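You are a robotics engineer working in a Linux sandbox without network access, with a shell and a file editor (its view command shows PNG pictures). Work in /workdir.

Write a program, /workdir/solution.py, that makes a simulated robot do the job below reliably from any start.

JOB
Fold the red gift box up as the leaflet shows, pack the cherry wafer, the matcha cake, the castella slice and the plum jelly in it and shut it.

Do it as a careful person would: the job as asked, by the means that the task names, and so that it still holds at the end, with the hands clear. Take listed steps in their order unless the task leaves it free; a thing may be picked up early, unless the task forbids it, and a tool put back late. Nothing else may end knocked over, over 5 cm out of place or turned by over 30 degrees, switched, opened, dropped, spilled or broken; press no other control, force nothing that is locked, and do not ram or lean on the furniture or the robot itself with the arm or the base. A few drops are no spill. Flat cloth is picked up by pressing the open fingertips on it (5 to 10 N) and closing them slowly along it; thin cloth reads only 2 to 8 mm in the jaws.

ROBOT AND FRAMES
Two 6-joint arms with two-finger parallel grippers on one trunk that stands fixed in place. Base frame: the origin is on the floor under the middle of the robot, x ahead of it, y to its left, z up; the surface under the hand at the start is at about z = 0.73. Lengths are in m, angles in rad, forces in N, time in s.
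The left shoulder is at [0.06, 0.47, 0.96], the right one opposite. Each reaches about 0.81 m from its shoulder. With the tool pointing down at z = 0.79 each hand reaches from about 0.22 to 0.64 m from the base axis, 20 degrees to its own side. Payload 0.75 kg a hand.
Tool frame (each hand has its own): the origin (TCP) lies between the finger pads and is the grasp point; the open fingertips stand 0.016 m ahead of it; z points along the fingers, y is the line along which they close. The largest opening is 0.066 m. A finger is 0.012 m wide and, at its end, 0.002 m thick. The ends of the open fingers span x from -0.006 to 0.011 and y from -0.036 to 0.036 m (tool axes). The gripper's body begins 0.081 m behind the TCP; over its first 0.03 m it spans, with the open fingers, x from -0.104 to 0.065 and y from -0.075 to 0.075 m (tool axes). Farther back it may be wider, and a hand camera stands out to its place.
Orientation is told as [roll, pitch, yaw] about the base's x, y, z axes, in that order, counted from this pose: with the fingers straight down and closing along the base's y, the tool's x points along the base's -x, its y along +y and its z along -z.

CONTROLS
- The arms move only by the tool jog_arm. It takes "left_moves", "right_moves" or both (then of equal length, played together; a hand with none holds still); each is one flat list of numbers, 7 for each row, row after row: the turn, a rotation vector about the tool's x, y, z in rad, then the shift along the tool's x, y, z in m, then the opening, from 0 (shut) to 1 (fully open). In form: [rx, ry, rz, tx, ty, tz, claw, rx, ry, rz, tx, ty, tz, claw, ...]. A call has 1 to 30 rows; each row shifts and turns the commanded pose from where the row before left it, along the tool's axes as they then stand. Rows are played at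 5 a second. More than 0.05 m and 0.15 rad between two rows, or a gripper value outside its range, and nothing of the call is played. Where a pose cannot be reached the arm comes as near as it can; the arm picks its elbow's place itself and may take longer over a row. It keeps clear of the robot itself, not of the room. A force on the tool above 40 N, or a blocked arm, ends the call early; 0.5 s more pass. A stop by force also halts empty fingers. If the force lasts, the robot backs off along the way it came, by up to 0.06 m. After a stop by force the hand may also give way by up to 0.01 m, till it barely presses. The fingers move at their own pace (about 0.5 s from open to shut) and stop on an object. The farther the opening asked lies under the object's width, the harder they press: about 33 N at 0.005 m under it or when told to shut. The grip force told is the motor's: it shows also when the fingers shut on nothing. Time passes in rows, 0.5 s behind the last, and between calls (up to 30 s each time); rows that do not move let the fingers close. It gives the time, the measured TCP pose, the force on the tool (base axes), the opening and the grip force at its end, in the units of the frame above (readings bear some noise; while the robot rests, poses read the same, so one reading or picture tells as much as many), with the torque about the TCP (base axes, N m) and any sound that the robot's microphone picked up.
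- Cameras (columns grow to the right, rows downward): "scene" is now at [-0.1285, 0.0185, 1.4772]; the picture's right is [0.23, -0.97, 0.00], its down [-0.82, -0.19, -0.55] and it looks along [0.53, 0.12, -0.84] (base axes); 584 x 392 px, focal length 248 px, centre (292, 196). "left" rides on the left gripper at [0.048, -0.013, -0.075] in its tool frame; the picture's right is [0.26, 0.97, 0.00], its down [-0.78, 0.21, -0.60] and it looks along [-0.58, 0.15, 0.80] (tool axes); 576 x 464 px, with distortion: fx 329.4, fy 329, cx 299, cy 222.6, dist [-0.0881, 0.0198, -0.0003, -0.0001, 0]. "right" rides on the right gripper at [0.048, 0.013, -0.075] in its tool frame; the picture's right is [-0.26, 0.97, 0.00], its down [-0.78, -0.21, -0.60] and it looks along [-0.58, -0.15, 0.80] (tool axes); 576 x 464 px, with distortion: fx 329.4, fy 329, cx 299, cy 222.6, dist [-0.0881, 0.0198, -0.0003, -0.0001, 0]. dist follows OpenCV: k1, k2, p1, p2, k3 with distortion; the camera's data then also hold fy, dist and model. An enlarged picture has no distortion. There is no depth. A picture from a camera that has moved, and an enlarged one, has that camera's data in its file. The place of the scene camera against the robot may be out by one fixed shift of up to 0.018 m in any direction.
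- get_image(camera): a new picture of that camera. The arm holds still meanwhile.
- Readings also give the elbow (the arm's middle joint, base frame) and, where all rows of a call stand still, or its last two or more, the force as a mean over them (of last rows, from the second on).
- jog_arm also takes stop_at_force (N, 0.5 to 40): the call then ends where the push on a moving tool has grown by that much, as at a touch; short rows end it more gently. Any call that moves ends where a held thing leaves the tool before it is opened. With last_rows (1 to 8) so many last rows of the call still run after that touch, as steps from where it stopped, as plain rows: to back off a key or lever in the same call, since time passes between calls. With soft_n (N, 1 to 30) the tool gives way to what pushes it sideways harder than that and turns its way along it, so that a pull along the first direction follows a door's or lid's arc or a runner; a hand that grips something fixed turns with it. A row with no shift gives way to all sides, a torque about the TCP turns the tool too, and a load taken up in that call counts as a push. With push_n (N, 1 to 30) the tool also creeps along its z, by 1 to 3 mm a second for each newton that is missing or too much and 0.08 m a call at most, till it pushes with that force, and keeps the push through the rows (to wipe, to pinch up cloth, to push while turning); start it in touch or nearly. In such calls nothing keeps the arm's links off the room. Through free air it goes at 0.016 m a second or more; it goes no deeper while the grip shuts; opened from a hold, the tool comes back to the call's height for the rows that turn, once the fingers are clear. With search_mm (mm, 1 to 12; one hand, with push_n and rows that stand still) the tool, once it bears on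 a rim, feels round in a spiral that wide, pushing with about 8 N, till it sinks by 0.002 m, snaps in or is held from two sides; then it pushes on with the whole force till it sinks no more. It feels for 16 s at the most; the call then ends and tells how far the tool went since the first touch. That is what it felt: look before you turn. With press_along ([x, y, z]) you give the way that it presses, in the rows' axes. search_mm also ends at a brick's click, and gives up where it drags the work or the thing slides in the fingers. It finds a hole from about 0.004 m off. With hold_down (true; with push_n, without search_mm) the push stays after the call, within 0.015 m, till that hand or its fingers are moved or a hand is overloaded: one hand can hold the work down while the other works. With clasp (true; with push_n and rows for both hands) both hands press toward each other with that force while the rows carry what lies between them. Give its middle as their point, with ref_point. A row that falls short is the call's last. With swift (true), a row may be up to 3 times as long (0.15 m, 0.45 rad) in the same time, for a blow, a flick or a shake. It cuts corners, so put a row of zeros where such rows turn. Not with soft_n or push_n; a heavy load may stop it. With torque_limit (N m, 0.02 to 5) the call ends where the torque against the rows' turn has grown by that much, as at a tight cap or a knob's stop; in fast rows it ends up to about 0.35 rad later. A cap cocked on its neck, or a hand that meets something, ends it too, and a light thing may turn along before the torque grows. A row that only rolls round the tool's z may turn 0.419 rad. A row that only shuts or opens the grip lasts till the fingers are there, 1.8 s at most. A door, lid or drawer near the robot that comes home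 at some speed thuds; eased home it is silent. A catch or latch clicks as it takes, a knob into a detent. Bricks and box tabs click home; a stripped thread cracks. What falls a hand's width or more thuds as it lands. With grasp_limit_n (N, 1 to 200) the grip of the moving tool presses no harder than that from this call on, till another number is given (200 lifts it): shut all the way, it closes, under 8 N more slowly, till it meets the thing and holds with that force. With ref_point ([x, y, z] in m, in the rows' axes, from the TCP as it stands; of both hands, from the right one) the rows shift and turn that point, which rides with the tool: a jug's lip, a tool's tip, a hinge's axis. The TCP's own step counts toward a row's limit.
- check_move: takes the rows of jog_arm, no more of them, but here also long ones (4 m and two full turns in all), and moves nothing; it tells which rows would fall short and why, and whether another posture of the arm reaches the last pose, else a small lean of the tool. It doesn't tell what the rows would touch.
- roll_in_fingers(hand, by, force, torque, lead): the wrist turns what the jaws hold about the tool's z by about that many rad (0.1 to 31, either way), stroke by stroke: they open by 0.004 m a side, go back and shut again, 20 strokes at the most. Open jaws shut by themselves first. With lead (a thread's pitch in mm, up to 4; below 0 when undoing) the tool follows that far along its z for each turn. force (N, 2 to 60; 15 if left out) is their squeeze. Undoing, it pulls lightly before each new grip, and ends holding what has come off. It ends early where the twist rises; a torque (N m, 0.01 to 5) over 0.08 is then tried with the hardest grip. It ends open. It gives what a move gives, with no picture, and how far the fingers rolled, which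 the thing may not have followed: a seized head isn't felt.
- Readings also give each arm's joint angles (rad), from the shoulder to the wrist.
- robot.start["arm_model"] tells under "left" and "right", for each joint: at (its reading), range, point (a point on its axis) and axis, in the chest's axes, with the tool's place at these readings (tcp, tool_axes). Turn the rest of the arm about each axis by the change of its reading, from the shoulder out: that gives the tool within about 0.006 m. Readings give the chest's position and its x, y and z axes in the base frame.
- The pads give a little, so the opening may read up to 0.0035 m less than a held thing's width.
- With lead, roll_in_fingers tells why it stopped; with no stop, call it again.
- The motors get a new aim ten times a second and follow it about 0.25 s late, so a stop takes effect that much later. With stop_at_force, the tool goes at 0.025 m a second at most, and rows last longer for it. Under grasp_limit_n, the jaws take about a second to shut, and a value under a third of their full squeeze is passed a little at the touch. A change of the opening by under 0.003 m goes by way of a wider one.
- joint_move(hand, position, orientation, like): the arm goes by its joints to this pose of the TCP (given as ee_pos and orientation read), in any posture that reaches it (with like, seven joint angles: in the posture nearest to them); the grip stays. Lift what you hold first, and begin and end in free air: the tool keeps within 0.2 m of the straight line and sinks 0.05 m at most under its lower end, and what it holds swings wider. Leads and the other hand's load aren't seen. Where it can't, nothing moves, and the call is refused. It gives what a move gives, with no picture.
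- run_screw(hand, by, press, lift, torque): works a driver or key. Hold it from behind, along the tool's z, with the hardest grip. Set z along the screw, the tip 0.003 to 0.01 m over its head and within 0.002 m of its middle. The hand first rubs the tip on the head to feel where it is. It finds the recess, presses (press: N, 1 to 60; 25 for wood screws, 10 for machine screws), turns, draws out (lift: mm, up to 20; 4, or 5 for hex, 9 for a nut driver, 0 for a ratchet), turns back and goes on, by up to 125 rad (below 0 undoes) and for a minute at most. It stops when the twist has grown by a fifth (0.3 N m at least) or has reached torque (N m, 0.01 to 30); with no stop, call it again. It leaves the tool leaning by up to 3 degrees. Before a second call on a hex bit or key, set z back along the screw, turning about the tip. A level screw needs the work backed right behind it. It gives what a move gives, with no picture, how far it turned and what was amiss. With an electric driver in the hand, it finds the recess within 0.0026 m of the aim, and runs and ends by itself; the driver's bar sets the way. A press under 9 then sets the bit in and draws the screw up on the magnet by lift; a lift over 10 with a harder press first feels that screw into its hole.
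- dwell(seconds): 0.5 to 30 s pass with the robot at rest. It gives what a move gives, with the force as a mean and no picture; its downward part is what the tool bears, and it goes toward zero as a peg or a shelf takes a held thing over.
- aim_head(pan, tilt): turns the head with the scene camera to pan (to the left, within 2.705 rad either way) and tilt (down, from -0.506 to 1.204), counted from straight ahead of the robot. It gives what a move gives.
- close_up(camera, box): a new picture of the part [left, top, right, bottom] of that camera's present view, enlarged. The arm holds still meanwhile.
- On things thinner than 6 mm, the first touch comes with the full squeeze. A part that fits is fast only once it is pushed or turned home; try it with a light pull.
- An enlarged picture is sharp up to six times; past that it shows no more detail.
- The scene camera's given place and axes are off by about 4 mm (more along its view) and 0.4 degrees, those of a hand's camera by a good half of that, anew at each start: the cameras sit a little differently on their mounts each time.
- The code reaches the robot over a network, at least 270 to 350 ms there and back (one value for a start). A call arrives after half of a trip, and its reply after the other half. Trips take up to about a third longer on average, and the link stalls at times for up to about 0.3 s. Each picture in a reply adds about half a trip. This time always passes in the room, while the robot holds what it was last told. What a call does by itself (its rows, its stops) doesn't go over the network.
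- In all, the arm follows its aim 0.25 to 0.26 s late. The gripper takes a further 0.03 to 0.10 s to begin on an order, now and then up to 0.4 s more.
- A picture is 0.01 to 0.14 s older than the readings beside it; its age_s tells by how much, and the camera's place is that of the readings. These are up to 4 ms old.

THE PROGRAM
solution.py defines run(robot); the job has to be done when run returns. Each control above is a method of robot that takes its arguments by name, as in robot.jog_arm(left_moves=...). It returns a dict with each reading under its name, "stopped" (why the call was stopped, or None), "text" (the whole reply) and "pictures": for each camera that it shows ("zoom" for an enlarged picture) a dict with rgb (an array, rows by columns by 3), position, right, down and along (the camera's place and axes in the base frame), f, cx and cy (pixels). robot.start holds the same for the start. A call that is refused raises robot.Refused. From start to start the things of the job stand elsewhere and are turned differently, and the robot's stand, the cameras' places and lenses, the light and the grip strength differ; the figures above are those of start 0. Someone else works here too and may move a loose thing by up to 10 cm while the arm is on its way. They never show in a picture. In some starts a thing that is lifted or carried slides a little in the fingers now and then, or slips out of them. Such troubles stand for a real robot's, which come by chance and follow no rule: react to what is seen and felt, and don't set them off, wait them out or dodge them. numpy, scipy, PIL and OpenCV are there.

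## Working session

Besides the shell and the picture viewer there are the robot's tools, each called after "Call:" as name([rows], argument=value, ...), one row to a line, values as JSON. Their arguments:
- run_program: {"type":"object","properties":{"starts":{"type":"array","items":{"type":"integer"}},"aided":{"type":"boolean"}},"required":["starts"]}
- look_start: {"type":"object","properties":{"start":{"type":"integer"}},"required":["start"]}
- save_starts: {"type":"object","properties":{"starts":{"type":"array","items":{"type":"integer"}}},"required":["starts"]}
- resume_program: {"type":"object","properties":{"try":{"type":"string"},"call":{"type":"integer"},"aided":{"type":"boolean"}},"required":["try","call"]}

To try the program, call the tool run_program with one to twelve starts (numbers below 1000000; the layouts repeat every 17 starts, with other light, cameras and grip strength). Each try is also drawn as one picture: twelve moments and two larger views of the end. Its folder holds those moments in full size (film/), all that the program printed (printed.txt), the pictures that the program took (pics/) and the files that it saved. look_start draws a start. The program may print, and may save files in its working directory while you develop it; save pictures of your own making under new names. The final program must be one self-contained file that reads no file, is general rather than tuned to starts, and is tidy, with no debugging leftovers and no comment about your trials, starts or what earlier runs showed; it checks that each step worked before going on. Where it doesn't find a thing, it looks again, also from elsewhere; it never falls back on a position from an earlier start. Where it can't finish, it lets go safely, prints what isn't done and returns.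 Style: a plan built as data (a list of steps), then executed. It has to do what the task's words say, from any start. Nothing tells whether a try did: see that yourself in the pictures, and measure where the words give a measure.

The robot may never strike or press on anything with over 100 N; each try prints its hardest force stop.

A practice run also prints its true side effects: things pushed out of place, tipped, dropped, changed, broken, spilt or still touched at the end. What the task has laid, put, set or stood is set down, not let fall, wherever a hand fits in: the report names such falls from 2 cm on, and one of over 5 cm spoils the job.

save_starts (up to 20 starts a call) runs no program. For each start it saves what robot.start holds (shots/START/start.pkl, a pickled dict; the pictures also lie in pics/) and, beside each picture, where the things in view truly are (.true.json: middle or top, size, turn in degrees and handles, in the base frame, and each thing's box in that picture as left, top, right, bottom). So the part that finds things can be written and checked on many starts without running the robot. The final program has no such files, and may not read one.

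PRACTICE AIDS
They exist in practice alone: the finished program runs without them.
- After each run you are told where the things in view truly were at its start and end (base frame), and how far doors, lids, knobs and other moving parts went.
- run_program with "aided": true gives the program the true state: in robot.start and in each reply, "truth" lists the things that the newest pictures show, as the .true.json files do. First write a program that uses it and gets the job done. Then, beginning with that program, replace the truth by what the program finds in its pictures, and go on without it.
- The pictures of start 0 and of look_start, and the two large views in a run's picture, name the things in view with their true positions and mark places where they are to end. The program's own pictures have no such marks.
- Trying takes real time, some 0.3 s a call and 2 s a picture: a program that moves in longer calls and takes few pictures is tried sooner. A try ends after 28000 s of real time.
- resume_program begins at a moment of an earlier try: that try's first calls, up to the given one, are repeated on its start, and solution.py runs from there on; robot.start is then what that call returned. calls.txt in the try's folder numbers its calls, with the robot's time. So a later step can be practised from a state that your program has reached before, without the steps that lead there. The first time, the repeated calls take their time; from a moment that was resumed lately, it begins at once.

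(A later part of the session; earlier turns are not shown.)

```bash
cd /workdir; cat src/g_ways.py src/f_box.py src/l_run.py
```

```text
from f_sight import *  # DEV
# ------------------------------------------------- the ways of the fingers

WIDTH = {"side": 48.3, "wing": 40.3, "flap": 40.7, "wall": 46.7}     # mm, from a panel's crease to its free edge
STEM = {"front wall": 54.8, "back wall": 154.3}                     # mm by which further panels lengthen it
SPAN = 183.2                                                        # mm between the sides' creases
DEPTH = 18                                                          # mm of a panel that the jaws take
FORK = 62                                                           # mm between the fingers astride the lid's crease
SCOOP = 48                                                          # degrees at which the jaws take a lying panel


class Crease:
    """A crease that lies on the table, as one hand works on it.

    Places are in mm: inward from the crease, along it from the spot worked at, and up from the table."""

    def __init__(self, box, name, hand, spot=0.0, along=1, lean=30):
        _, point, out, _ = PANELS[name]
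        run = np.abs(vec(out[1], out[0], 0))
        self.name, self.hand, self.lean = name, hand, lean
        self.origin = box.point(*(vec(*point, 0) + spot * run))
        self.basis = box.basis @ np.stack([-vec(*out, 0), along * run, UP], 1)
        self.width = WIDTH[name.split()[-1]]
        self.stem = STEM.get(name, 0.0)

    def axes(self, x, z):
        x, z = self.basis @ x, self.basis @ z
        return np.stack([x, np.cross(z, x), z], 1)

    def upright(self, angle):
        """Tool axes in the plane of the panel when it stands at this angle."""
        out, along = vec(-cosd(angle), 0, sind(angle)), vec(0, 1, 0)
        return self.axes(-along * cosd(self.lean) - out * sind(self.lean),
                         along * sind(self.lean) - out * cosd(self.lean))

    def way(self, inward, up, rot, gap=0.0, finger=0, along=0.0, push=0.0, down=0.0, speed=0.06, x=TIP[0]):
        """A waypoint for the end of the outer finger (-1), the inner one (1) or their middle (0); gap in mm."""
        sense = finger * np.sign(rot[:, 1] @ self.basis[:, 0])
        return Way(self.origin + self.basis @ vec(inward, along, up) * MM, rot, gap * MM,
                   self.basis @ vec(push, 0, -down), speed, vec(x, sense * gap * MM / 2, TIP[2]))

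    def heave(self, top, push=5.0):
        """The outer fingertip presses on a flat side's edge and swings the blank up about the other side's crease."""
        def way(out, up, angle=0.0, push=0.0, down=0.0, speed=0.03):
            x, radius = unit((0.12, -1, -0.05)), SPAN + self.width + out       # the corner that leads is the lower one
            rot = self.axes(x, unit(np.cross(x, vec(-cosd(10 - angle / 2), 0, -sind(10 - angle / 2)))))
            return self.way(SPAN - radius * cosd(angle), up + radius * sind(angle), rot, 66, -1,
                            push=push * cosd(angle), down=down + push * sind(angle), speed=speed, x=8.5 * MM)

        return [way(6, 40, speed=0.2), way(6, 8, speed=0.1), way(6, 0), way(6, 0, down=3), way(0, 0, push=push, down=3),
                way(0, 0, push=push, down=1.5), way(0, 0, push=push), way(0, 1, 3, push, -1)] + [
                    way(0, 1, a, push, -1, 0.06) for a in np.linspace(10, top, 5)]

    def slip_under(self, angle=0.0, depth=9.0, low=8.0):
        """The open jaws come down before the edge of a panel that is off the table, and pass round it."""
        edge, rot = -self.stem - self.width * cosd(angle), self.upright(SCOOP)
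        low += 5 * abs(rot[2, 0])               # the finger's lower corner is to clear the table
        return [self.way(edge - 20, 70, rot, 66, -1, speed=0.2), self.way(edge - 14, low + 5, rot, 66, -1, speed=0.1),
                self.way(edge + depth, low, rot, 66, -1, speed=0.04)]

    def scoop(self):
        """With the outer finger under its edge, the jaws shut on a flat panel and so bend it up."""
        under = self.slip_under()[-1]
        return [under, under.but(gap=0.016), self.holding(25, 0).but(rot=under.rot, speed=0.02),
                self.holding(SCOOP, 20).but(speed=0.03)]

    def lift(self, angle):
        """The outer finger carries the edge of a bent panel up along its arc, and the jaws shut on it."""
        return [self.way(11 * cosd(SCOOP) - self.width * cosd(a), self.width * sind(a) - 11 * sind(SCOOP),
                         self.upright(SCOOP), gap, -1, speed=0.04)
                for a, gap in zip(np.linspace(angle + 5, SCOOP - 3, 4), (66, 50, 34, 18))
                ] + [self.holding(SCOOP).but(speed=0.03)]

    def holding(self, angle, stem=None, gap=0.0):
        """The jaws on the last panel, which stands at this angle; the panels before it at the angle `stem`."""
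        stem, r = angle if stem is None else stem, self.width - DEPTH
        return self.way(-self.stem * cosd(stem) - r * cosd(angle), 1.5 + self.stem * sind(stem) + r * sind(angle),
                        self.upright(angle), gap, speed=0.08)

    def bend(self, start, end):
        return [self.holding(a) for a in np.linspace(start, end, int(abs(end - start) / 12) + 2)]

    def flatten(self, start, top):
        """The open jaws come down astride a standing panel, and the outer finger lays it over."""
        def way(a, off=0.0, up=0.0, load=0.0):
            tool, r = np.clip(a, 70, 100), self.width - 11
            edge = max(tool - a, 0) / 20        # until the panel leans inward, the finger bears on its edge
            a -= 6 * min(edge, 1)
            return self.way(-r * cosd(a) - 1.5 * sind(a) - off, 1.5 + r * sind(a) - 1.5 * cosd(a) + up,
                            self.upright(tool), 40, -1, push=load * sind(a), down=-load * cosd(a), speed=0.05)

        return [way(start, 14, 30).but(speed=0.15), way(start, 14)] + [
            way(a, load=1.5) for a in np.linspace(start, top, int((top - start) / 12) + 2)]

    def angle_under(self, point, rot):
        """The angle of a panel on which the finger's end at this point presses."""
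        inward, up = (self.basis.T @ (point - self.origin))[::2] / MM
        return np.degrees(np.arctan2(up - 3 - 5 * abs(rot[2, 0]), -inward))

    def roll(self, bent):
        """The inner finger rolls the inner wall over; towards the end the outer one backs the front wall.

        If the inner wall is bent already, the outer finger brings the front wall up instead."""
        def way(front, top, inner, lean, gap):
            a = np.cumsum((front, top, inner))
            inward = -cosd(a) @ (48.3, 6.5, 32) - 1.5 * sind(a[2])
            up = 1.5 + sind(a) @ (48.3, 6.5, 32) - 1.5 * cosd(a[2])
            return self.way(inward, up, self.upright(90 - lean), gap, 1, speed=0.04)

        def backing(inward, up, lean, gap, speed=0.03):
            return self.way(inward, up, self.upright(90 - lean), gap, -1, speed=speed)

        if bent:
            ways = [backing(-65, 70, 40, 66, 0.2), backing(-45, 25, 40, 66, 0.1)] + [
                backing(*row) for row in ((-22, 27, 40, 66), (-4, 35, 35, 60), (-1.5, 34, 20, 52), (-1.5, 32, 8, 46))]
        else:
            ways = [backing(-85, 100, 45, 0, 0.2), backing(-75, 68, 45, 0, 0.1)] + [way(*row) for row in (
                (62, 0, 0, 45, 0), (76, 2, 2, 45, 0), (89, 8, 8, 45, 0), (90, 22, 18, 38, 20), (90, 40, 22, 28, 46),
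                (90, 58, 24, 20, 52), (90, 72, 30, 12, 52), (90, 86, 32, 4, 46))]
        return ways + [backing(-1.5, 29, 0, 32), backing(-1.5, 29, 0, 24)]

    def work_down(self):
        """The jaws open and shut on their way down the doubled front wall."""
        return [self.way(-1.5, up, self.upright(90), gap, -1, speed=0.03)
                for gap, up in ((33, 27), (33, 21), (18, 21), (25, 20), (25, 13))]

    def squeeze(self):
        """The jaws, low on the doubled front wall, rock it while they shut, so that its tabs pass over the floor."""
        return [self.way(-1.5, 10, self.upright(96), 26, -1, speed=0.03)] + [
            self.way(4, 10, self.upright(a), speed=0.03) for a in (96, 96, 96, 93, 90, 87, 84, 84, 87, 90, 90, 90, 90)]

    def on_lid(self, wall, lid, far, tool, gap=0.0, off=0.0, load=0.0, finger=-1):
        """The outer fingertip on the lid's outside, `far` mm from its crease, with both creases at these angles."""
        a, off = wall + lid, off + 1.5
        return self.way(-47.8 * cosd(wall) - far * cosd(a) - off * sind(a),
                        1.5 + 47.8 * sind(wall) + far * sind(a) - off * cosd(a), self.upright(tool), gap, finger,
                        push=load * sind(a), down=-load * cosd(a), speed=0.08)

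    def raise_lid(self):
        """The open jaws pass round the flap and the lid's end, and the outer finger carries the lid up."""
        _, before, under = self.slip_under()
        rows = ((6, 4, 143, 48), (14, 8, 138, 48), (24, 12, 128, 48), (36, 15, 118, 48), (48, 16, 112, 52),
                (60, 16, 110, 60), (72, 16, 110, 66), (82, 16, 110, 70), (90, 18, 110, 72))
        return [before.but(self.basis @ vec(-55, 0, 55) * MM), before, under] + [self.on_lid(*row, 66) for row in rows]

    def shut_lid(self, wall, lid):
        """The upper finger pushes the lid over; in the end the lower one backs the back wall."""
        rows = ((wall, lid, 66, 25, 30), (wall, lid, 66, 25, 0), (wall / 2 + 45, lid / 2 + 6, 63, 25, 0),
                (90, max(lid, 14), 60, 28, 0), (90, max(lid, 30), 58, 36, 0), (90, max(lid, 45), 56, 44, 0))
        return [self.on_lid(*row[:4], FORK, row[4], 0.0 if row[4] else 1.5, 1) for row in rows] + [self.astride(60)]

    def astride(self, lid, load=1.5):
        """One fingertip on the lid and one behind the back wall."""
        behind = np.array([-2.0, 40.0])
        along, out = vec(-cosd(90 + lid), sind(90 + lid)), vec(-sind(90 + lid), -cosd(90 + lid))
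        start = vec(0, 49.3) + 1.5 * out - behind
        far = -start @ along + np.sqrt(FORK ** 2 - (start @ out) ** 2)
        return self.on_lid(90, lid, far, np.degrees(np.arctan2(*(start + far * along))), FORK, 0, load, 1)

    def on_flap(self, lid, flap, off=0.0, load=0.0):
        """Shut jaws, coming from the front, on the outside of the flap."""
        a, b = 90 + lid, 90 + lid + flap
        off += 3.0
        return self.way(-153.2 * cosd(a) - 27 * cosd(b) - off * sind(b),
                        49.3 + 153.2 * sind(a) + 27 * sind(b) - off * cosd(b),
                        self.upright(142), push=load * sind(b), down=-load * cosd(b), speed=0.04)


def ear_ways(box, name, facing, start, end):
    """The jaws, from above on an ear, turn it from one angle to another."""
    _, (u, v), _, _ = PANELS[name]
    return [box.bent({name: a}).pinch(name, (np.sign(u) * 121, v + np.sign(v) * 42), (-u, 0), facing)
            for a in np.linspace(start, end, int(abs(end - start) / 15) + 2)]


def topping(box, u, across, back, facing, v):
    """Shut fingertips at the height of the walls, the hand leaning out across the box and back towards the lid."""
    z = -box.basis @ vec(np.sign(u) * np.tan(np.radians(across)), np.tan(np.radians(back)), 1)
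    return [Way(box.point(u, v - back / 15, 54), axes(z, facing * box.basis[:, 0]), speed=0.03)]


def pressing(box, u, v, lean, heading):
    """Fingertips on the card, leaning towards a heading (degrees from the box's u axis)."""
    towards = box.basis @ vec(cosd(heading), sind(heading), 0)
    return [Way(box.point(u, v, 5), axes(towards * sind(lean) - UP * cosd(lean), np.cross(UP, towards)), 0.03,
                speed=0.03)]
from e_robot import *  # DEV
# ----------------------------------------------------------------- the box

def both(half):
    """A symmetric outline from its half with positive u."""
    return half + [(-u, v) for u, v in half[::-1]]


# Each panel of the flat blank: its parent, a point of its crease, the way out from there, and its outline (mm).
PANELS = {
    "floor": (None, (0, 0), (0, 0), both([(91.6, -81.7), (91.6, 81.6)])),
    "front wall": ("floor", (0, -81.7), (0, -1), both([(92.5, -81.7), (93.4, -130)])),
    "wall top": ("front wall", (0, -130), (0, -1), both([(89.3, -130), (88.9, -136.5)])),
    "inner wall": ("wall top", (0, -136.5), (0, -1), both([(88.9, -136.5), (86.3, -183.2)])),
    "back wall": ("floor", (0, 81.6), (0, 1), both([(91.7, 81.6), (91.7, 129.4)])),
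    "lid": ("back wall", (0, 129.4), (0, 1), both([(87.9, 129.4), (87.9, 282.6)])),
    "flap": ("lid", (0, 282.6), (0, 1), both([(82.4, 282.6), (70.8, 323.3)])),
}
for _side, _s in (("near", -1), ("far", 1)):
    for _name, _parent, _point, _out, _outline in (
            ("side", "floor", (91.6, 0), (1, 0), [(91.6, -79), (139.9, -79), (139.9, 79), (91.6, 79)]),
            ("front ear", _side + " side", (91.6, -78.2), (0, -1),
             [(95.2, -78.2), (95.2, -138.6), (128.1, -138.6), (138, -118.5), (138, -78.2)]),
            ("back ear", _side + " side", (91.6, 78.2), (0, 1),
             [(95.1, 78.2), (95.1, 134.1), (127.9, 134.1), (138, 113.9), (138, 78.2)]),
            ("wing", "lid", (87, 220), (1, 0),
             [(87, 276.7), (127.3, 261.1), (127.3, 180.3), (118.7, 163.3), (108.6, 148.7), (99.6, 140.4),
              (87, 136.7)])):
        PANELS[_side + " " + _name] = (_parent, (_s * _point[0], _point[1]), (_s * _out[0], _out[1]),
                                       [(_s * u, v) for u, v in _outline])


class Box:
    """The box as it lies: the floor's place and the angle of each crease (degrees).

    The lid lies to the robot's left (side 1) or right (side -1). Places are told as if it lay to the left, and u runs
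    away from the robot, so that both cases read the same."""

    def __init__(self, side, place, angles=None):
        self.side, self.place = side, np.array(place, float)
        self.angles = dict.fromkeys(PANELS, 0.0) if angles is None else dict(angles)
        self.front_hand, self.lid_hand = HANDS[::-side]
        self.basis = turn(UP * place[2]) * vec(1, side, 1)[:, None]
        self.origin = vec(place[0], side * place[1], TABLE)
        self.frames = {"floor": (self.basis, self.origin + UP * CARD / 2)}

    def at(self, place):
        return Box(self.side, place, self.angles)

    def moved(self, shift):
        return self.at(self.place + shift * (1, self.side, 0))

    def bent(self, changes):
        return Box(self.side, self.place, {**self.angles, **changes})

    def point(self, u, v, z=0.0):
        return self.origin + self.basis @ vec(u, v, z) * MM

    def tipped(self, way, v, angle):
        """A waypoint after turning about the line across the box at v; over 0 degrees the box's front end rises."""
        return way.turned(self.point(0, v), np.cross(self.basis[:, 2], self.basis[:, 1]) * np.radians(angle))

    def frame(self, name):
        """Rotation and shift that take a panel's flat points (m, from the card's middle plane) to the base frame."""
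        if name not in self.frames:
            parent, point, out, _ = PANELS[name]
            rot, shift = self.frame(parent)
            pivot, step = vec(*point, 0) * MM, turn(vec(out[1], -out[0], 0) * np.radians(self.angles[name]))
            self.frames[name] = (rot @ step, shift + rot @ (pivot - step @ pivot))
        return self.frames[name]

    def pinch(self, name, at, heading, facing=1):
        """Shut jaws on a panel: their ends at a point of the flat blank, pointing along a heading in it."""
        rot, shift = self.frame(name)
        z, x = rot @ unit((*heading, 0)), facing * rot @ unit((heading[1], -heading[0], 0))
        return Way(rot @ vec(*at, 0) * MM + shift, np.stack([x, np.cross(z, x), z], 1), speed=0.08)

    def rim(self, count=3):
        """So many points along each edge of each panel."""
        outlines = [self.outline(name) for name in PANELS]
        return np.concatenate([o + k / count * (np.roll(o, 1, 0) - o) for o in outlines for k in range(count)])

    def hides(self, view, point):
        """Mask of the panels that stand between a camera and a point."""
        mask = np.zeros(view.hidden.shape, np.uint8)
        for name in PANELS:
            outline, normal = self.outline(name), self.frame(name)[0][:, 2]
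            ahead = ((outline - view.place) @ view.rot[:, 2]).min() > 0.02
            if ahead and ((view.place - outline[0]) @ normal) * ((point - outline[0]) @ normal) < 0:
                cv2.fillConvexPoly(mask, view.project(outline).astype(np.int32), 1)
        return mask > 0

    def outline(self, name):
        rot, shift = self.frame(name)
        return np.array(PANELS[name][3]) * MM @ rot[:, :2].T + shift
from k_pack import *  # DEV
# ---------------------------------------------------------------- the plan

# A step: its words, its action with its arguments, the creases that it moves, and the test that it has worked.
# A step without a test checks itself as it goes.
Step = namedtuple("Step", "words action arguments creases test")
TRIES = 8


def folding(words, action, crease, least, *arguments):
    """A step that leaves a crease resting at some least angle."""
    return Step(words, action, arguments, (crease,), lambda job: job.box.angles[crease] >= least)


def creasing(side):
    """Laying a side over bends its ears back too."""
    ears = tuple(side.replace("side", ear) for ear in ("front ear", "back ear"))
    return folding("crease the " + side, Packer.crease_side, side, 86, side)._replace(creases=(side, *ears))


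def packing(name):
    return Step("pack the " + name, Packer.pack, (name,), (), lambda job: job.packed(name))


def lid_test(wall, total):
    return lambda job: (job.box.angles["back wall"] >= wall
                        and job.box.angles["back wall"] + job.box.angles["lid"] >= total)


PLAN = [
    folding("loosen the near side", Packer.heave, "near side", 13),
    folding("stand the near side up", Packer.fold_near_side, "near side", 45),
    folding("stand the far side up", Packer.fold_far_side, "far side", 45),
    creasing("near side"),
    creasing("far side"),
    *(folding("fold the %s in" % ear, Packer.fold_ear, ear, least, ear)
      for ear, least in (("near front ear", 72), ("far front ear", 72), ("near back ear", 83), ("far back ear", 83))),
    folding("stand the front wall up", Packer.raise_front, "front wall", 40),
    Step("roll the inner wall over", Packer.roll_front, (), ("front wall",), Packer.rolled),
    Step("press the tabs home", Packer.press_tabs, (), (), None),
    *(step for wing in ("near wing", "far wing") for step in (
        folding("stand the %s up" % wing, Packer.fold_lid_panel, wing, 45, wing),
        folding("crease the " + wing, Packer.crease_wing, wing, 92, wing))),
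    folding("stand the flap up", Packer.fold_lid_panel, "flap", 40, "flap"),
    *map(packing, SWEETS),
    Step("leave all sweets in their places", Packer.check_sweets, (), (), None),
    Step("raise the back wall", Packer.raise_lid, (), ("back wall", "lid"), lid_test(25, 35)),
    Step("shut the lid", Packer.shut_lid, (), ("back wall", "lid"), lid_test(80, 178)),
]


class Job(Packer):
    """Carries the plan out, looking after each step whether it has worked."""

    def begin(self):
        x, y, yaw = self.calibrate()
        side = 1 if np.cos(yaw) > 0 else -1
        self.box = Box(side, (x, side * y, side * wrap(yaw, np.pi)))

    def attempt(self, step):
        """Do a step once; gives what went wrong, if anything did."""
        trouble = None
        try:
            step.action(self, *step.arguments)
            self.rest(*HANDS)
        except (Trouble, self.robot.Refused) as error:
            trouble = str(error)
            self.retreat()
        if self.box:
            self.locate(step.creases)
        if step.test:
            return None if step.test(self) else trouble or "the pictures don't show it done"
        return trouble

    def perform(self, step):
        self.tried = ()
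        for self.failures in range(TRIES):
            self.st('== ' + step.words)  # DEV
            self.trying = ()
            trouble = self.attempt(step)
            if not trouble:
                return
            self.tried += self.trying
            print("Could not yet %s: %s." % (step.words, trouble))
        raise Trouble(trouble)


def run(robot):
    job, plan = Job(robot), [Step("find the box", Job.begin, (), (), None)] + PLAN
    for k, step in enumerate(plan):
        try:
            job.perform(step)
        except (Trouble, robot.Refused) as trouble:
            job.retreat()
            print("Stopped: %s. Not done: %s." % (trouble, "; ".join(rest.words for rest in plan[k:])))
            return
    print("The box is folded, packed and shut.")
```

```bash
cd /workdir; cat src/b_arm.py src/a_geometry.py
```

```text
from a_geometry import *  # DEV
# -------------------------------------------------------------------- arms

JOINTS = [0, 1, 3, 4, 5, 6]                             # the model's third joint is fixed
STIFFNESS = vec(43, 265, 227, 10, 37, 10)               # N m / rad of the joint servos
FRICTION = vec(5.0, 1.7, 3.5, 3.0, 1.7, 3.0) * 1e-3     # rad of lag without load
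LOAD_FRICTION = 1.9e-3                                  # further rad of lag for each N m
SAG = 3.25e-3                                           # rad for each N m of weight
TIP = vec(0.003, 0, 0.016)                              # middle of the fingers' ends, tool axes
WRIST = vec(0, 0, 0.2)                                  # from the wrist to the TCP, tool axes
REACH = 0.58                                            # of the wrist from the shoulder, with the elbow still bent
JAW = 0.066                                             # widest opening
ROW = 0.2                                               # seconds


class Way:
    """A waypoint: where the tool's point `at` is to be, the tool's axes, its opening and the force to bear there."""

    def __init__(self, p, rot, gap=0.0, force=(0, 0, 0), speed=0.15, at=TIP):
        self.p, self.rot, self.gap, self.at = np.array(p, float), rot, gap, at
        self.force, self.speed = np.array(force, float), speed

    def but(self, shift=0.0, **changes):
        fields = dict(p=self.p + shift, rot=self.rot, gap=self.gap, force=self.force, speed=self.speed, at=self.at)
        return Way(**{**fields, **changes})

    def backed(self):
        """The waypoint a little up and back from this one, by which the hand comes and goes."""
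        return self.but(0.035 * unit(UP - self.rot[:, 2]), force=np.zeros(3), speed=0.15)

    def turned(self, pivot, spin):
        return self.but(p=pivot + turn(spin) @ (self.p - pivot), rot=turn(spin) @ self.rot)

    def towards(self, other, s):
        return Way(self.p + s * (other.p - self.p),
                   turn(s * turn_of(other.rot @ self.rot.T)) @ self.rot,
                   self.gap + s * (other.gap - self.gap),
                   self.force + s * (other.force - self.force), other.speed,
                   self.at + s * (other.at - self.at))

    def rows_to(self, other):
        here = self.p + self.rot @ (other.at - self.at)
        need = max(np.linalg.norm(other.p - here) / (other.speed * ROW),
                   np.linalg.norm(turn_of(other.rot @ self.rot.T)) / 0.11,
                   np.linalg.norm(other.force - self.force) / 3.0,
                   abs(other.gap - self.gap) / 0.02)
        return max(1, int(np.ceil(need - 1e-6)))


def in_rows(last, paths):
    """The waypoints of each row that leads the hands, in step, from their last waypoints along their paths."""
    fine = {name: [] for name in paths}
    for k in range(max(map(len, paths.values()))):
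        goal = {name: path[min(k, len(path) - 1)] for name, path in paths.items()}
        n = max(last[name].rows_to(goal[name]) for name in paths)
        for name in paths:
            fine[name] += [last[name].towards(goal[name], (i + 1) / n) for i in range(n)]
        last = goal
    return fine


def poses(path):
    """TCP places and tool axes along a path, closely enough spaced to follow the wrist."""
    ways = list(path[:1])
    for a, b in zip(path, path[1:]):
        n = int(np.linalg.norm(turn_of(b.rot @ a.rot.T)) / 0.25) + 1
        ways += [a.towards(b, (k + 1) / n) for k in range(n)]
    return np.array([w.p - w.rot @ w.at for w in ways]), np.array([w.rot for w in ways])


class Arm:
    """One arm: its chain, its calibration, and commands that make up for friction and sag."""

    def __init__(self, start, name):
        model, chest = start["arm_model"][name], np.array(start["chest position"])
        self.name, self.side = name, SIDE[name]
        self.zero = np.array(model["at"])[JOINTS]
        self.limits = np.array(model["range"])[JOINTS]
        self.points = np.array(model["point"])[JOINTS] + chest
        self.hinges = np.array([unit(a) for a in np.array(model["axis"])[JOINTS]])
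        self.tcp = np.array(model["tcp"]) + chest
        self.tool = Rotation.from_matrix(np.array(model["tool_axes"]).T).as_matrix()
        self.shoulder = self.points[1]
        self.straight = self.chain(np.zeros(6))
        self.error = np.zeros(17)       # joint zeros, base shift, camera shift, camera turn, base tilt
        self.read(start)
        self.mount = None               # the hand camera's told pose in tool axes
        self.settle(*self.chain(self.q)[:2], self.width)

    def chain(self, q):
        """TCP, tool axes, Jacobian and joint places at these joint angles."""
        rot, shift, places, hinges = np.eye(3), np.zeros(3), [], []
        for hinge, point, angle in zip(self.hinges, self.points, q - self.zero):
            places.append(rot @ point + shift)
            hinges.append(rot @ hinge)
            step = turn(hinge * angle)
            shift = shift + rot @ (point - step @ point)
            rot = rot @ step
        tcp, places, hinges = rot @ self.tcp + shift, np.array(places), np.array(hinges)
        return tcp, rot @ self.tool, np.vstack([np.cross(hinges, tcp - places).T, hinges.T]), places

    def invert(self, tcp, rot, q):
        """Joint angles near q for a pose, and by how much they miss it."""
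        weight = vec(1, 1, 1, 0.2, 0.2, 0.2)
        for _ in range(60):
            p, r, jac, _ = self.chain(q)
            miss = weight * np.r_[tcp - p, turn_of(rot @ r.T)]
            if np.abs(miss).max() < 2e-5:
                break
            jac = jac * weight[:, None]
            step = jac.T @ np.linalg.solve(jac @ jac.T + 1e-5 * np.eye(6), miss)
            q = np.clip(q + step * min(1.0, 0.3 / np.abs(step).max()), *self.limits.T)
        return q, np.linalg.norm(miss)

    def postures(self, tcp, rot):
        """Joint angles along paths of tool poses (the last axis before the vectors runs along a path).

        Gives them for the wrist bent either way, with how ill each path suits the arm (over 1 is doubtful)."""
        _, tool, jac, at = self.straight
        upper, fore, hinges = at[2] - at[1], at[4] - at[2], jac[3:].T
        ahead = np.cross(hinges[1], UP)
        wrist = tcp - rot @ WRIST - self.shoulder - self.error[6:9]
        a, b, far = np.linalg.norm(upper), np.linalg.norm(fore), np.linalg.norm(wrist, axis=-1)
        span, rise = np.clip(far, 0.05, a + b - 1e-4), np.arcsin(wrist[..., 2] / far)
        pitch = np.arctan2(upper[2], upper @ ahead) - rise - np.arccos((a * a + span ** 2 - b * b) / (2 * a * span))
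        droop = np.arctan2(fore[2], fore @ ahead) - rise + np.arccos((b * b + span ** 2 - a * a) / (2 * b * span))
        swing = np.arctan2(np.cross(ahead, wrist) @ hinges[0], wrist @ ahead)
        basis = np.stack([hinges[3], hinges[4], np.cross(hinges[3], hinges[4])], 1)
        m = basis.T @ turns(hinges[1], -droop) @ turns(hinges[0], -swing) @ rot @ tool.T @ basis
        q = np.stack([swing, pitch, droop - pitch, np.arctan2(m[..., 1, 0], -m[..., 2, 0]),
                      np.arccos(np.clip(m[..., 0, 0], -1, 1)),
                      np.arctan2(m[..., 0, 1], m[..., 0, 2]) * np.sign(hinges[3] @ hinges[5])], -1)
        crossed = np.abs(wrap(np.diff(q[..., 3], prepend=q[..., :1, 3]))) > np.pi / 2     # the wrist passes straight
        flipped = (np.cumsum(crossed, -1) % 2 == 1)[..., None]
        other = q * (1, 1, 1, 1, -1, 1) + (0, 0, 0, np.pi, 0, np.pi)
        q = np.unwrap(np.stack([np.where(flipped, other, q), np.where(flipped, q, other)]), axis=-2)
        middle = (q.max(-2, keepdims=True) + q.min(-2, keepdims=True)) / 2
        q = q + wrap(middle) - middle - self.error[:6]
        room = np.minimum(q - self.limits[:, 0], self.limits[:, 1] - q).min(-1)
        strain = (excess(far, REACH - 0.03, REACH) + excess(np.abs(q[..., 4]), 0.6, 0.25) + excess(room, 0.35, 0.12)
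                  + excess(room, 0.12, 0.05) + 0.2 * excess(np.abs(q[..., 3]), 1.2, 2.4))
        return q, strain.max(-1)

    def posture(self, path):
        """The best joint angles to begin a path with."""
        q, strain = self.postures(*poses(path))
        starts = q[strain.argsort(), 0]
        for start in starts[:2 * (strain.min() > 1)]:
            try:
                self.track(in_rows({self.name: path[0]}, {self.name: path})[self.name], start)
                return start
            except Trouble:
                continue
        return starts[0]

    def elbow(self, q):
        _, _, jac, at = self.straight
        return self.shoulder + turns(jac[3:, 0], q[..., 0]) @ turns(jac[3:, 1], q[..., 1]) @ (at[2] - at[1])

    def weight_torque(self, q):
        tcp, rot, jac, at = self.chain(q)
        masses = vec(0, 0.8, 0.35, 0.4, 0.12, 0.45)
        centres = np.array([at[0], (at[1] + at[2]) / 2, 0.4 * at[2] + 0.6 * at[3], (at[3] + at[4]) / 2,
                            (at[4] + at[5]) / 2, tcp - rot @ vec(0.005, 0, 0.1)])
        return np.array([jac[3:, j] @ np.cross(masses[j:] @ (centres[j:] - at[j]), -9.81 * UP)
                         for j in range(6)])

    def read(self, reply):
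        rot = Rotation.from_euler("xyz", reply[self.name + "_orientation"]).as_matrix() @ DOWNWARD
        self.q = self.invert(np.array(reply[self.name + "_ee_pos"]), rot,
                             np.array(reply[self.name + "_joint angles"])[JOINTS])[0]
        self.width = reply[self.name + "_width"]
        self.felt = np.array(reply[self.name + "_ft_force"])

    def read_camera(self, place, rot):
        """Joint angles from the camera pose told with a picture, which is newer than the last reading."""
        if self.mount is None:
            tcp, tool = self.chain(self.q)[:2]
            self.mount = (tool.T @ (place - tcp), tool.T @ rot)
        tool = rot @ self.mount[1].T
        self.q = self.invert(place - tool @ self.mount[0], tool, self.q)[0]

    def settle(self, tcp, rot, gap):
        """Take this commanded pose as the one that the next rows start from."""
        self.command, self.aim, self.sense = (tcp, rot), self.q, np.zeros(6)
        self.way, self.adrift, self.doubtful = Way(*self.tip(), gap), False, False

    def true_tool(self, q, error=None):
        error = self.error if error is None else error
        tcp, rot = self.chain(q + error[:6])[:2]
        tilt = turn((*error[15:], 0))
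        return self.shoulder + tilt @ (tcp - self.shoulder) + error[6:9], tilt @ rot

    def tip(self, at=TIP):
        """Where a point of the tool truly is, and the tool's true axes."""
        tcp, rot = self.true_tool(self.q)
        return tcp + rot @ at, rot

    def borne(self):
        """The force that the tool bears, judged by how far it lags behind its waypoint."""
        _, rot, jac, _ = self.chain(self.q)
        lever = jac[:3] + np.cross(jac[3:].T, rot @ self.way.at).T
        return self.way.force + np.linalg.solve(lever / STIFFNESS @ lever.T, self.way.p - self.tip(self.way.at)[0])

    def joints_for(self, way, near, rounds=25):
        """Joint angles near `near` for a waypoint, and by how much the fingertips miss it.

        With the wrist nearly straight or the arm stretched, the tool's axes give way before its tip does."""
        weight = vec(1, 1, 1, 0.02, 0.02, 0.02)
        damping = vec(0.002, 0.002, 0.002, 0.004, 0.001, 0.001)
        low, high = self.limits[:, 0] + 0.04, self.limits[:, 1] - 0.04
        low[2] = 0.55
        q, tilt = np.array(near, float), turn((*self.error[15:], 0))
        aim, aim_rot = self.shoulder + tilt.T @ (way.p - self.error[6:9] - self.shoulder), tilt.T @ way.rot
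        for _ in range(rounds + 2):
            tcp, rot, jac, _ = self.chain(q + self.error[:6])
            miss = np.r_[aim - tcp - rot @ way.at, turn_of(aim_rot @ rot.T)]
            jac[:3] += np.cross(jac[3:].T, rot @ way.at).T
            jac = jac * weight[:, None]
            for _ in range(2):
                step = np.linalg.solve(jac.T @ jac + np.diag(damping ** 2), jac.T @ (weight * miss))
                jac = jac * ~((q <= low) & (step < 0) | (q >= high) & (step > 0))
            q = np.clip(q + step * min(1.0, 0.3 / (np.abs(step).max() + 1e-9)), low, high)
            if np.abs(step).max() < 2e-4:
                break
        return q, np.linalg.norm(miss[:3]), np.linalg.norm(miss[3:])

    def track(self, ways, q):
        """Joint angles along closely spaced waypoints, from q on."""
        steps = []
        for way in ways:
            q, miss, askew = self.joints_for(way, q, 3)
            if miss > 4 * MM or askew > 0.3:
                raise Trouble("the %s hand cannot reach %s" % (self.name, np.round(way.p, 3)))
            steps.append((way, q))
        return steps

    def sweep(self, path):
        """Waypoints and joint angles that take the fingertips straight to a path's start, the wrist turning evenly."""
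        goal = path[0]
        end, miss, _ = self.joints_for(goal, self.posture(path))
        if miss > 4 * MM:
            raise Trouble("the %s hand cannot reach %s" % (self.name, np.round(goal.p, 3)))
        here, change = self.way.but(p=self.way.p + self.way.rot @ (goal.at - self.way.at), at=goal.at), end - self.aim
        count = int(max(np.linalg.norm(goal.p - here.p) / 0.038, np.linalg.norm(change[3:]) / 0.115,
                        np.linalg.norm(turn_of(goal.rot @ here.rot.T)) / 0.1)) + 2
        steps = []
        for s in np.linspace(0, 1, count + 1)[1:]:
            way, q = here.towards(goal, s), self.aim + s * change
            for _ in range(6):
                tcp, rot = self.true_tool(q)
                jac = self.chain(q)[2][:3, :3]
                q[:3] += np.linalg.solve(jac.T @ jac + 1e-3 * np.eye(3), jac.T @ (way.p - tcp - rot @ way.at))
                q[2] = max(q[2], 0.55)
            steps.append((way.but(rot=rot), q))
        return steps + [(goal, end)]

    def lead(self, q, sense):
        """By how much the joints' aims must lead them against gravity, and against friction in the sense they go."""
        weight = self.weight_torque(q)
        return sense * (FRICTION + LOAD_FRICTION * np.abs(weight)) - SAG * weight

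    def stopped(self, q):
        """A stop makes the arm's pose its command: the pose at q, or if that is unknown, one that it sank from."""
        if q is None:
            q = self.q + self.lead(self.q, np.sign(self.weight_torque(self.q))) * 0.6
        self.command, self.doubtful = self.chain(q)[:2], True

    def row(self, way, q):
        """The jog row that brings the arm to these joint angles while it bears the waypoint's force."""
        self.sense = np.clip(self.sense + (q - self.aim) / 1e-3, -1, 1)
        self.aim, self.way = q, way
        _, rot, jac, _ = self.chain(q)
        push = jac.T @ np.r_[way.force, np.cross(rot @ way.at, way.force)]
        tcp, rot = self.chain(np.clip(q + self.lead(q, self.sense) + push / STIFFNESS, *self.limits.T))[:2]
        last_tcp, last_rot = self.command
        spin, shift = turn_of(last_rot.T @ rot), last_rot.T @ (tcp - last_tcp)
        spin *= min(1.0, 0.148 / (np.linalg.norm(spin) + 1e-9))
        shift *= min(1.0, 0.049 / (np.linalg.norm(shift) + 1e-9))
        self.command = (last_tcp + last_rot @ shift, last_rot @ turn(spin))
        return [float(a) for a in (*spin, *shift, np.clip(way.gap / JAW, 0, 1))]


class Hands:
    """Both arms, moved along waypoints."""

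    def __init__(self, robot):
        self.robot = robot
        self.arms = {name: Arm(robot.start, name) for name in HANDS}
        self.heard = ""

    def __getitem__(self, name):
        return self.arms[name]

    def listen(self, reply):
        self.heard += " ".join(line for line in reply["text"].splitlines() if line.startswith("heard"))
        return reply

    def take(self, reply):
        for arm in self.arms.values():
            arm.read(reply)
        self.reply = reply  # DEV
        return self.listen(reply)

    def move(self, paths, **options):
        """Follow a list of waypoints with each hand named; equally long lists run in step."""
        paths = {name: [path] if isinstance(path, Way) else list(path) for name, path in paths.items()}
        fine = in_rows({name: self[name].way for name in paths}, paths)
        return self.play({name: self[name].track(ways, self[name].aim) for name, ways in fine.items()}, **options)

    def play(self, steps, carrying=False, **options):
        """Send equally long lists of waypoints and joint angles to the robot.

        Card that slides off the fingers ends a call too; unless something is being carried, the move goes on."""
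        done, count = 0, len(next(iter(steps.values())))
        while done < count:
            idle = {name: arm.q for name, arm in self.arms.items() if name not in steps}
            rows = {name + "_moves": [a for step in steps[name][done:done + 30] for a in self[name].row(*step)]
                    for name in steps}
            reply, options = self.take(self.robot.jog_arm(**rows, **options)), {}
            fault = reply["stopped"] or next((key for key in reply if "out of reach" in key), None)
            if not fault:
                done += 30
                continue
            print('FAULT', reply[fault] if fault in reply else fault)  # DEV
            for name in HANDS if reply["stopped"] else steps:
                self[name].stopped(idle.get(name))
            row = re.search(r"row (\d+)", fault)
            if carrying or not row or "left the tool" not in fault:
                for name in steps:
                    arm = self[name]
                    arm.way = Way(*arm.tip(), 0.0 if carrying else arm.width)
                    arm.aim, arm.adrift = arm.q, not reply["stopped"]
                raise Trouble("a move ended early (%s)" % fault)
            done = min(done + int(row.group(1)), count) - 1
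            steps = {name: steps[name][done:] + steps[name][-1:] if name in steps
                     else [(arm.way, arm.aim)] * (count - done + 1) for name, arm in self.arms.items()}
            done, count = 0, count - done + 1

    def swing(self, name, path):
        """Go through free air to the start of a path, in the posture that suits the path.

        Rows don't lead the wrist surely through its straight pose, so that stretch goes by the joints."""
        arm = self[name]
        steps = arm.sweep(path)
        straight = np.flatnonzero([abs(q[4]) < 0.3 for _, q in steps])
        if len(straight) and (steps[-1][1][4] * arm.aim[4] < 0 or abs(steps[-1][1][3] - arm.aim[3]) > 0.7):
            beyond = min(straight[-1] + 1, len(steps) - 1)
            self.play({name: steps[:straight[0]]})
            print('  crossing', name, np.round(arm.q, 2), np.round(steps[beyond][1], 2))  # DEV
            self.jump(name, *steps[beyond])
            print('  crossed', np.round(arm.q, 2))  # DEV
            steps = steps[beyond:]
        self.play({name: steps})
        if np.abs(arm.q - arm.aim).max() > 1.0:
            arm.adrift = True
            raise Trouble("the %s arm took another posture" % name)

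    def jump(self, name, way, q=None):
        """Go by the joints to a waypoint in free air; the robot's command is known afterwards."""
        arm = self[name]
        if q is None:
            q = arm.joints_for(way, arm.posture([way]))[0]
        tcp, rot = arm.chain(q)[:2]
        self.take(self.robot.joint_move(
            hand=name, position=tcp.tolist(), like=np.insert(q, 2, 0.0).tolist(),
            orientation=Rotation.from_matrix(rot @ DOWNWARD).as_euler("xyz").tolist()))
        arm.settle(tcp, rot, arm.way.gap)
import re
from collections import namedtuple
from itertools import product

import cv2
import numpy as np
from scipy.ndimage import map_coordinates
from scipy.spatial.distance import cdist
from scipy.spatial.transform import Rotation

MM = 0.001
TABLE = 0.730                       # height of the table top
CARD = 3 * MM                       # thickness of the card
UP = np.array([0.0, 0.0, 1.0])
HANDS = ("left", "right")
OTHER = dict(zip(HANDS, HANDS[::-1]))
SIDE = {"left": 1, "right": -1}


class Trouble(Exception):
    """A step could not be done."""


# ---------------------------------------------------------------- geometry

def vec(*a):
    return np.array(a, float)


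def unit(v):
    v = np.asarray(v, float)
    return v / np.linalg.norm(v)


def turn(v):
    """Rotation matrix of a rotation vector."""
    return cv2.Rodrigues(np.asarray(v, float))[0]


def turns(axis, angles):
    """Rotation matrices about one axis by many angles."""
    k, angles = np.cross(np.eye(3), axis), np.asarray(angles)[..., None, None]
    return np.eye(3) + np.sin(angles) * k + (1 - np.cos(angles)) * (k @ k)


def turn_of(m):
    """Rotation vector of a rotation matrix."""
    return Rotation.from_matrix(m).as_rotvec()


def axes(z, y):
    """Tool axes with the fingers along z, closing as nearly along y as can be."""
    z = unit(z)
    y = unit(np.asarray(y, float) - z * (z @ np.asarray(y, float)))
    return np.stack([np.cross(y, z), y, z], 1)


def sind(a):
    return np.sin(np.radians(a))


def cosd(a):
    return np.cos(np.radians(a))


def wrap(a, period=2 * np.pi):
    return (a + period / 2) % period - period / 2


def excess(value, easy, hard):
    """A cost that is 0 up to the easy value and 1 at the hard one."""
    return np.maximum((value - easy) / (hard - easy), 0) ** 2


def solve(residual, x, step, rounds=4):
    """Gauss-Newton least squares; gives the solution and its information matrix."""
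    x = np.array(x, float)
    step = np.broadcast_to(step, x.shape)
    for _ in range(rounds):
        r = residual(x)
        jac = np.stack([(residual(x + d) - r) / s for d, s in zip(np.diag(step), step)], 1)
        x = x - np.linalg.lstsq(jac, r, rcond=None)[0]
    return x, jac.T @ jac


def descend(cost, x, steps, sizes):
    """Lower a cost by going along each of some steps for as long as that helps, for each size of step."""
    least = cost(x)
    for size, step in product(sizes, steps):
        for move in (size * step, -size * step):
            while (less := cost(x + move)) < least:
                x, least = x + move, less
    return x


DOWNWARD = axes(-UP, (0, 1, 0))
```

```bash
cd /workdir; cat lg.sh sm.sh; ./lg.sh 081_start51 205 262 220; ls runs/081_start51 | head -30; ls runs/081_start51/film
```

```text
#!/bin/bash
# lg.sh RUNDIRGLOB [from] [to] [width]: compact log
d=$(ls -d /workdir/runs/$1* | tail -1); sed 's/np\.int64//g;s/np\.float64//g;s/box \[[^]]*\] -*[0-9]* tilt 0;*//;s/front wall/fw/g;s/wall top/wt/g;s/inner wall \([0-9-]\)/iw \1/g;s/front ear \([0-9-]\)/fe \1/g;s/back ear \([0-9-]\)/be \1/g;s/lid wing/wing/g;s/  */ /g' $d/log.txt | sed -n "${2:-1},${3:-\$}p" | cut -c1-${4:-150}
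#!/bin/bash
# summary of runs: sm.sh first_run_number [last]
for d in /workdir/runs/*; do n=$(basename $d); k=$((10#${n%%_*})); if [ $k -ge $1 ] && [ $k -le ${2:-999} ]; then
echo "--- $n: $(grep -c '^==' $d/log.txt) steps, last: $(grep '^==' $d/log.txt | tail -1 | cut -c1-50)"; grep -nE '^(Could|GAVE|END|FAULT|Trace|Stopped|The box|[A-Za-z]*Error)' $d/log.txt | cut -c1-${3:-150}; fi; done
 sink 0.0 [-0.4 0.9 -0.3] [-2.1 0.2 -0.3]
grip 1425 #544 r lag [-1.6 -0.6 -1. ] w45.4 plum j [0.363, -0.395, 0.744] 87 tilt 0; wt 94.3; iw 84.8; lid flap 51.9; Rwing 96.7 
leg 1429 #545 r lag [ 1.1 -0.9 -2.4] w45.4 plum j [0.42, -0.068, 0.808] 100 tilt 0; wt 94.3; iw 84.8; Rwing 96.7 
 held 0.79 [0. 1. 0.]
leg 1432 #547 r lag [-0.8 -3. -1.4] w45.4 plum j [0.418, -0.071, 0.742] 100 tilt 0; iw 84.8; wt 94.3 
LOC [379. -38. 10.] mis 0.002 err [-1.1 0.1 -0.1] wt 94-5 iw 85+6
 packed? plum jelly 0.66 [ 0. -3. 0.]
== leave all sweets in their places 1441 #552 plum j [0.418, -0.071, 0.742] 100 tilt 0; lid flap 51.9; Rwing 96.7; wt 94.3; iw 84.9 
 packed? cherry wafer 0.77 [4. 0. 0.]
 packed? matcha cake 0.69 [ 5. -1. 0.]
 packed? castella slice 0.68 [2. 3. 0.]
 packed? plum jelly 0.66 [ 0. -3. 0.]
LOC [379. -38. 10.] mis 0.002 err [-1.1 0.1 -0.1] wt 94-5 iw 85+6
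== raise the back wall 1441 #558 plum j [0.418, -0.071, 0.742] 100 tilt 0; lid flap 51.9; Rwing 96.7; wt 94.3; iw 84.9 
 staged 0.1 [('r', 'near side', -30, -1, 0), ('l', 30, 1, 0)]
held 1477 #567 r lag [ 2.5 -5.2 -2.6] w1.7 l lag [6.4 4.7 1.9] w66.2 plum j [0.422, -0.079, 0.742] 98 tilt 0; lid flap 51.5; wt 94.2; Lbe 123.6; iw 84.9; lid 84.4; Lwing 97.1; Rbe 121.1 
LOC [384. -44. 8.] mis 0.001 err [-0.6 0.1 -0.2] wt 94-5 iw 85+6 *bw 11+0 *lid 42-0 nbe 93-10 fbe 92-6
Could not yet raise the back wall: the pictures don't show it done.
== raise the back wall 1492 #574 plum j [0.422, -0.078, 0.742] 98 tilt 0; Lwing 96.8; wt 94.2; iw 85 
 staged 0.0 [('r', 'near side', -30, -1, -15), ('l', 0, 1, 0)]
held 1524 #583 r lag [ 1.7 -5.4 -1.7] w1.8 l lag [5.5 4.2 0.8] w66.2 plum j [0.423, -0.085, 0.742] 97 tilt 0; lid 83; wt 94.1; iw 85.1; Lbe 123.7; Lwing 97.8; Rwing 97.8; back wall 33.9 
LOC [388. -48. 8.] mis 0.001 err [ 0.3 0.6 -0.1] wt 94-5 iw 85+6 *bw 14-1 *lid 42+1 nbe 93-10 fbe 92-7
Could not yet raise the back wall: the pictures don't show it done.
== raise the back wall 1539 #590 plum j [0.424, -0.085, 0.742] 97 tilt 0; lid flap 51.6; Lwing 97.2; wt 94.1; iw 85.1 
 staged 0.1 [('r', 'far side', -30, -1, -30), ('l', -30, 1, 0)]
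held 1570 #599 r lag [ 3.3 -9.1 -4. ] w1.9 l lag [5.4 3.8 1.5] w66.2 plum j [0.427, -0.089, 0.742] 97 tilt 0; lid flap 51.5; iw 85.2; wt 94; lid 81.8; Rbe 120.3; Lwing 97.6; Rwing 97.2; Lbe 119.7 
LOC [392. -54. 8.] mis 0.001 err [ 0.3 -0.5 -0.2] iw 85+6 *bw 15+1 *lid 43-1 nbe 93-10 fbe 92-7
Could not yet raise the back wall: the pictures don't show it done.
== raise the back wall 1584 #606 plum j [0.427, -0.089, 0.742] 97 tilt 0; lid 42.6; wt 94; Lwing 97.2; iw 85.2; Rwing 96.7 
 staged 0.4 [('r', 'far side', -30, 1, 30), ('l', -30, 1, 0)]
held 1618 #615 r lag [ 3.1 -6.2 -2.5] w1.7 l lag [4. 4.8 0.8] w66.2 plum j [0.43, -0.093, 0.742] 97 tilt 0; wt 93.9; iw 85.3; lid 80.9; Rbe 119.9; Lwing 97.5; Rwing 97; Lbe 119.4 
LOC [396. -57. 9.] mis 0.001 err [-0.4 0.7 -0.1] iw 85+6 *bw 15+3 *lid 43-3 nbe 93-10 fbe 92-9
Could not yet raise the back wall: the pictures don't show it done.
== raise the back wall 1633 #622 plum j [0.43, -0.093, 0.742] 97 tilt 0; wt 93.9; lid 42.7; iw 85.3; Lwing 97.2; Rwing 96.7 
 place 0.7 -> 0.1 [ 0.38 -0.02 15.001]
 slide ('near side', 40, -1, 15, 'left') 0.0
LOC [ 446. -177. 22.] mis 0.001 err [-0.3 -0. -0.2] iw 85+6 *bw 15+0 *lid 55-12 nbe 92+1 fbe 91-1
Could not yet raise the back wall: the box has been moved.
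== raise the back wall 1651 #628 plum j [0.48, -0.198, 0.742] 107 tilt 0; wt 93.9; iw 85.3; Lwing 97.1 
 place 20.3 -> 0.3 [ 0.38 -0.04 20.001]
 slide ('near side', -40, 1, -30, 'right') 0.0
LOC [383. -41. 19.] mis 0.002 err [0.2 0.7 0. ] iw 85+6
 staged 0.1 [('r', 'near side', -30, 1, 30), ('l', -30, 1, -20)]
held 1713 #646 r lag [ 1.6 -5.4 -2.5] w2.3 l lag [3.8 4.1 0.2] w64.4 plum j [0.42, -0.069, 0.742] 99 tilt 0; lid 80.1; wt 93.8; iw 85.4; Lbe 124.4; Lwing 99.3; back wall 39.1 
LOC [385. -41. 20.] mis 0.002 err [-0.8 0.6 -0.5] iw 85+6 *bw 17-2 *lid 43+3
Could not yet raise the back wall: the pictures don't show it done.
== raise the back wall 1728 #653 plum j [0.42, -0.069, 0.742] 99 tilt 0; lid flap 51.7; lid 42.9; wt 93.8; Lwing 97.2; iw 85.4 
 staged 0.4 [('r', 'near side', -30, 1, 15), ('l', 0, 1, -20)]
held 1761 #662 r lag [ 8.1 -11.8 -3.2] w2.7 l lag [ 7.4 6.6 -2. ] w65.6 plum j [0.434, -0.09, 0.742] 92 tilt 0; lid flap 44.2; lid 84.9; wt 93.7; iw 85.5; Lbe 92.7; Lwing 97; Rbe 93.9 
LOC [397. -49. 18.] mis 0.002 err [-0.1 0.6 0.2] iw 86+6 *bw 17+3 *lid 44-4
Could not yet raise the back wall: the pictures don't show it done.
== raise the back wall 1776 #669 plum j [0.43, -0.082, 0.742] 95 tilt 0; lid 44.5; Rwing 96.5; wt 93.6; iw 85.5; Lwing 97 
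 staged 0.7 [('r', 'near side', -30, -1, -30), ('l', 30, 1, 0)]
held 1808 #678 r lag [ 1.7 -5.1 -1.1] w1.9 l lag [4.9 5.5 1.3] w65.6 plum j [0.434, -0.083, 0.742] 96 tilt 0; lid flap 49.5; wt 93.6; iw 85.6; lid 79.6; Rwing 96.7; Lbe 115.5; Lwing 97; Rbe 116.5 
LOC [399. -51. 19.] mis 0.002 err [-1.1 0.5 -0.1] iw 86+5 *bw 17+3 *lid 44-3 flap 50-2
Could not yet raise the back wall: the pictures don't show it done.
GAVE UP raise the back wall the pictures don't show it done
calls.txt
film
film.png
log.txt
n106.pkl
n109.pkl
n116.pkl
n119.pkl
n129.pkl
n132.pkl
n140.pkl
n142.pkl
n143.pkl
n144.pkl
n152.pkl
n160.pkl
n162.pkl
n164.pkl
n166.pkl
n168.pkl
n170.pkl
n172.pkl
n173.pkl
n181.pkl
n198.pkl
n201.pkl
n207.pkl
n215.pkl
n218.pkl
n223.pkl
00_0s.png
01_98s.png
02_239s.png
03_548s.png
04_765s.png
05_980s.png
06_1214s.png
07_1308s.png
08_1401s.png
09_1539s.png
10_1684s.png
11_1823s.png
```

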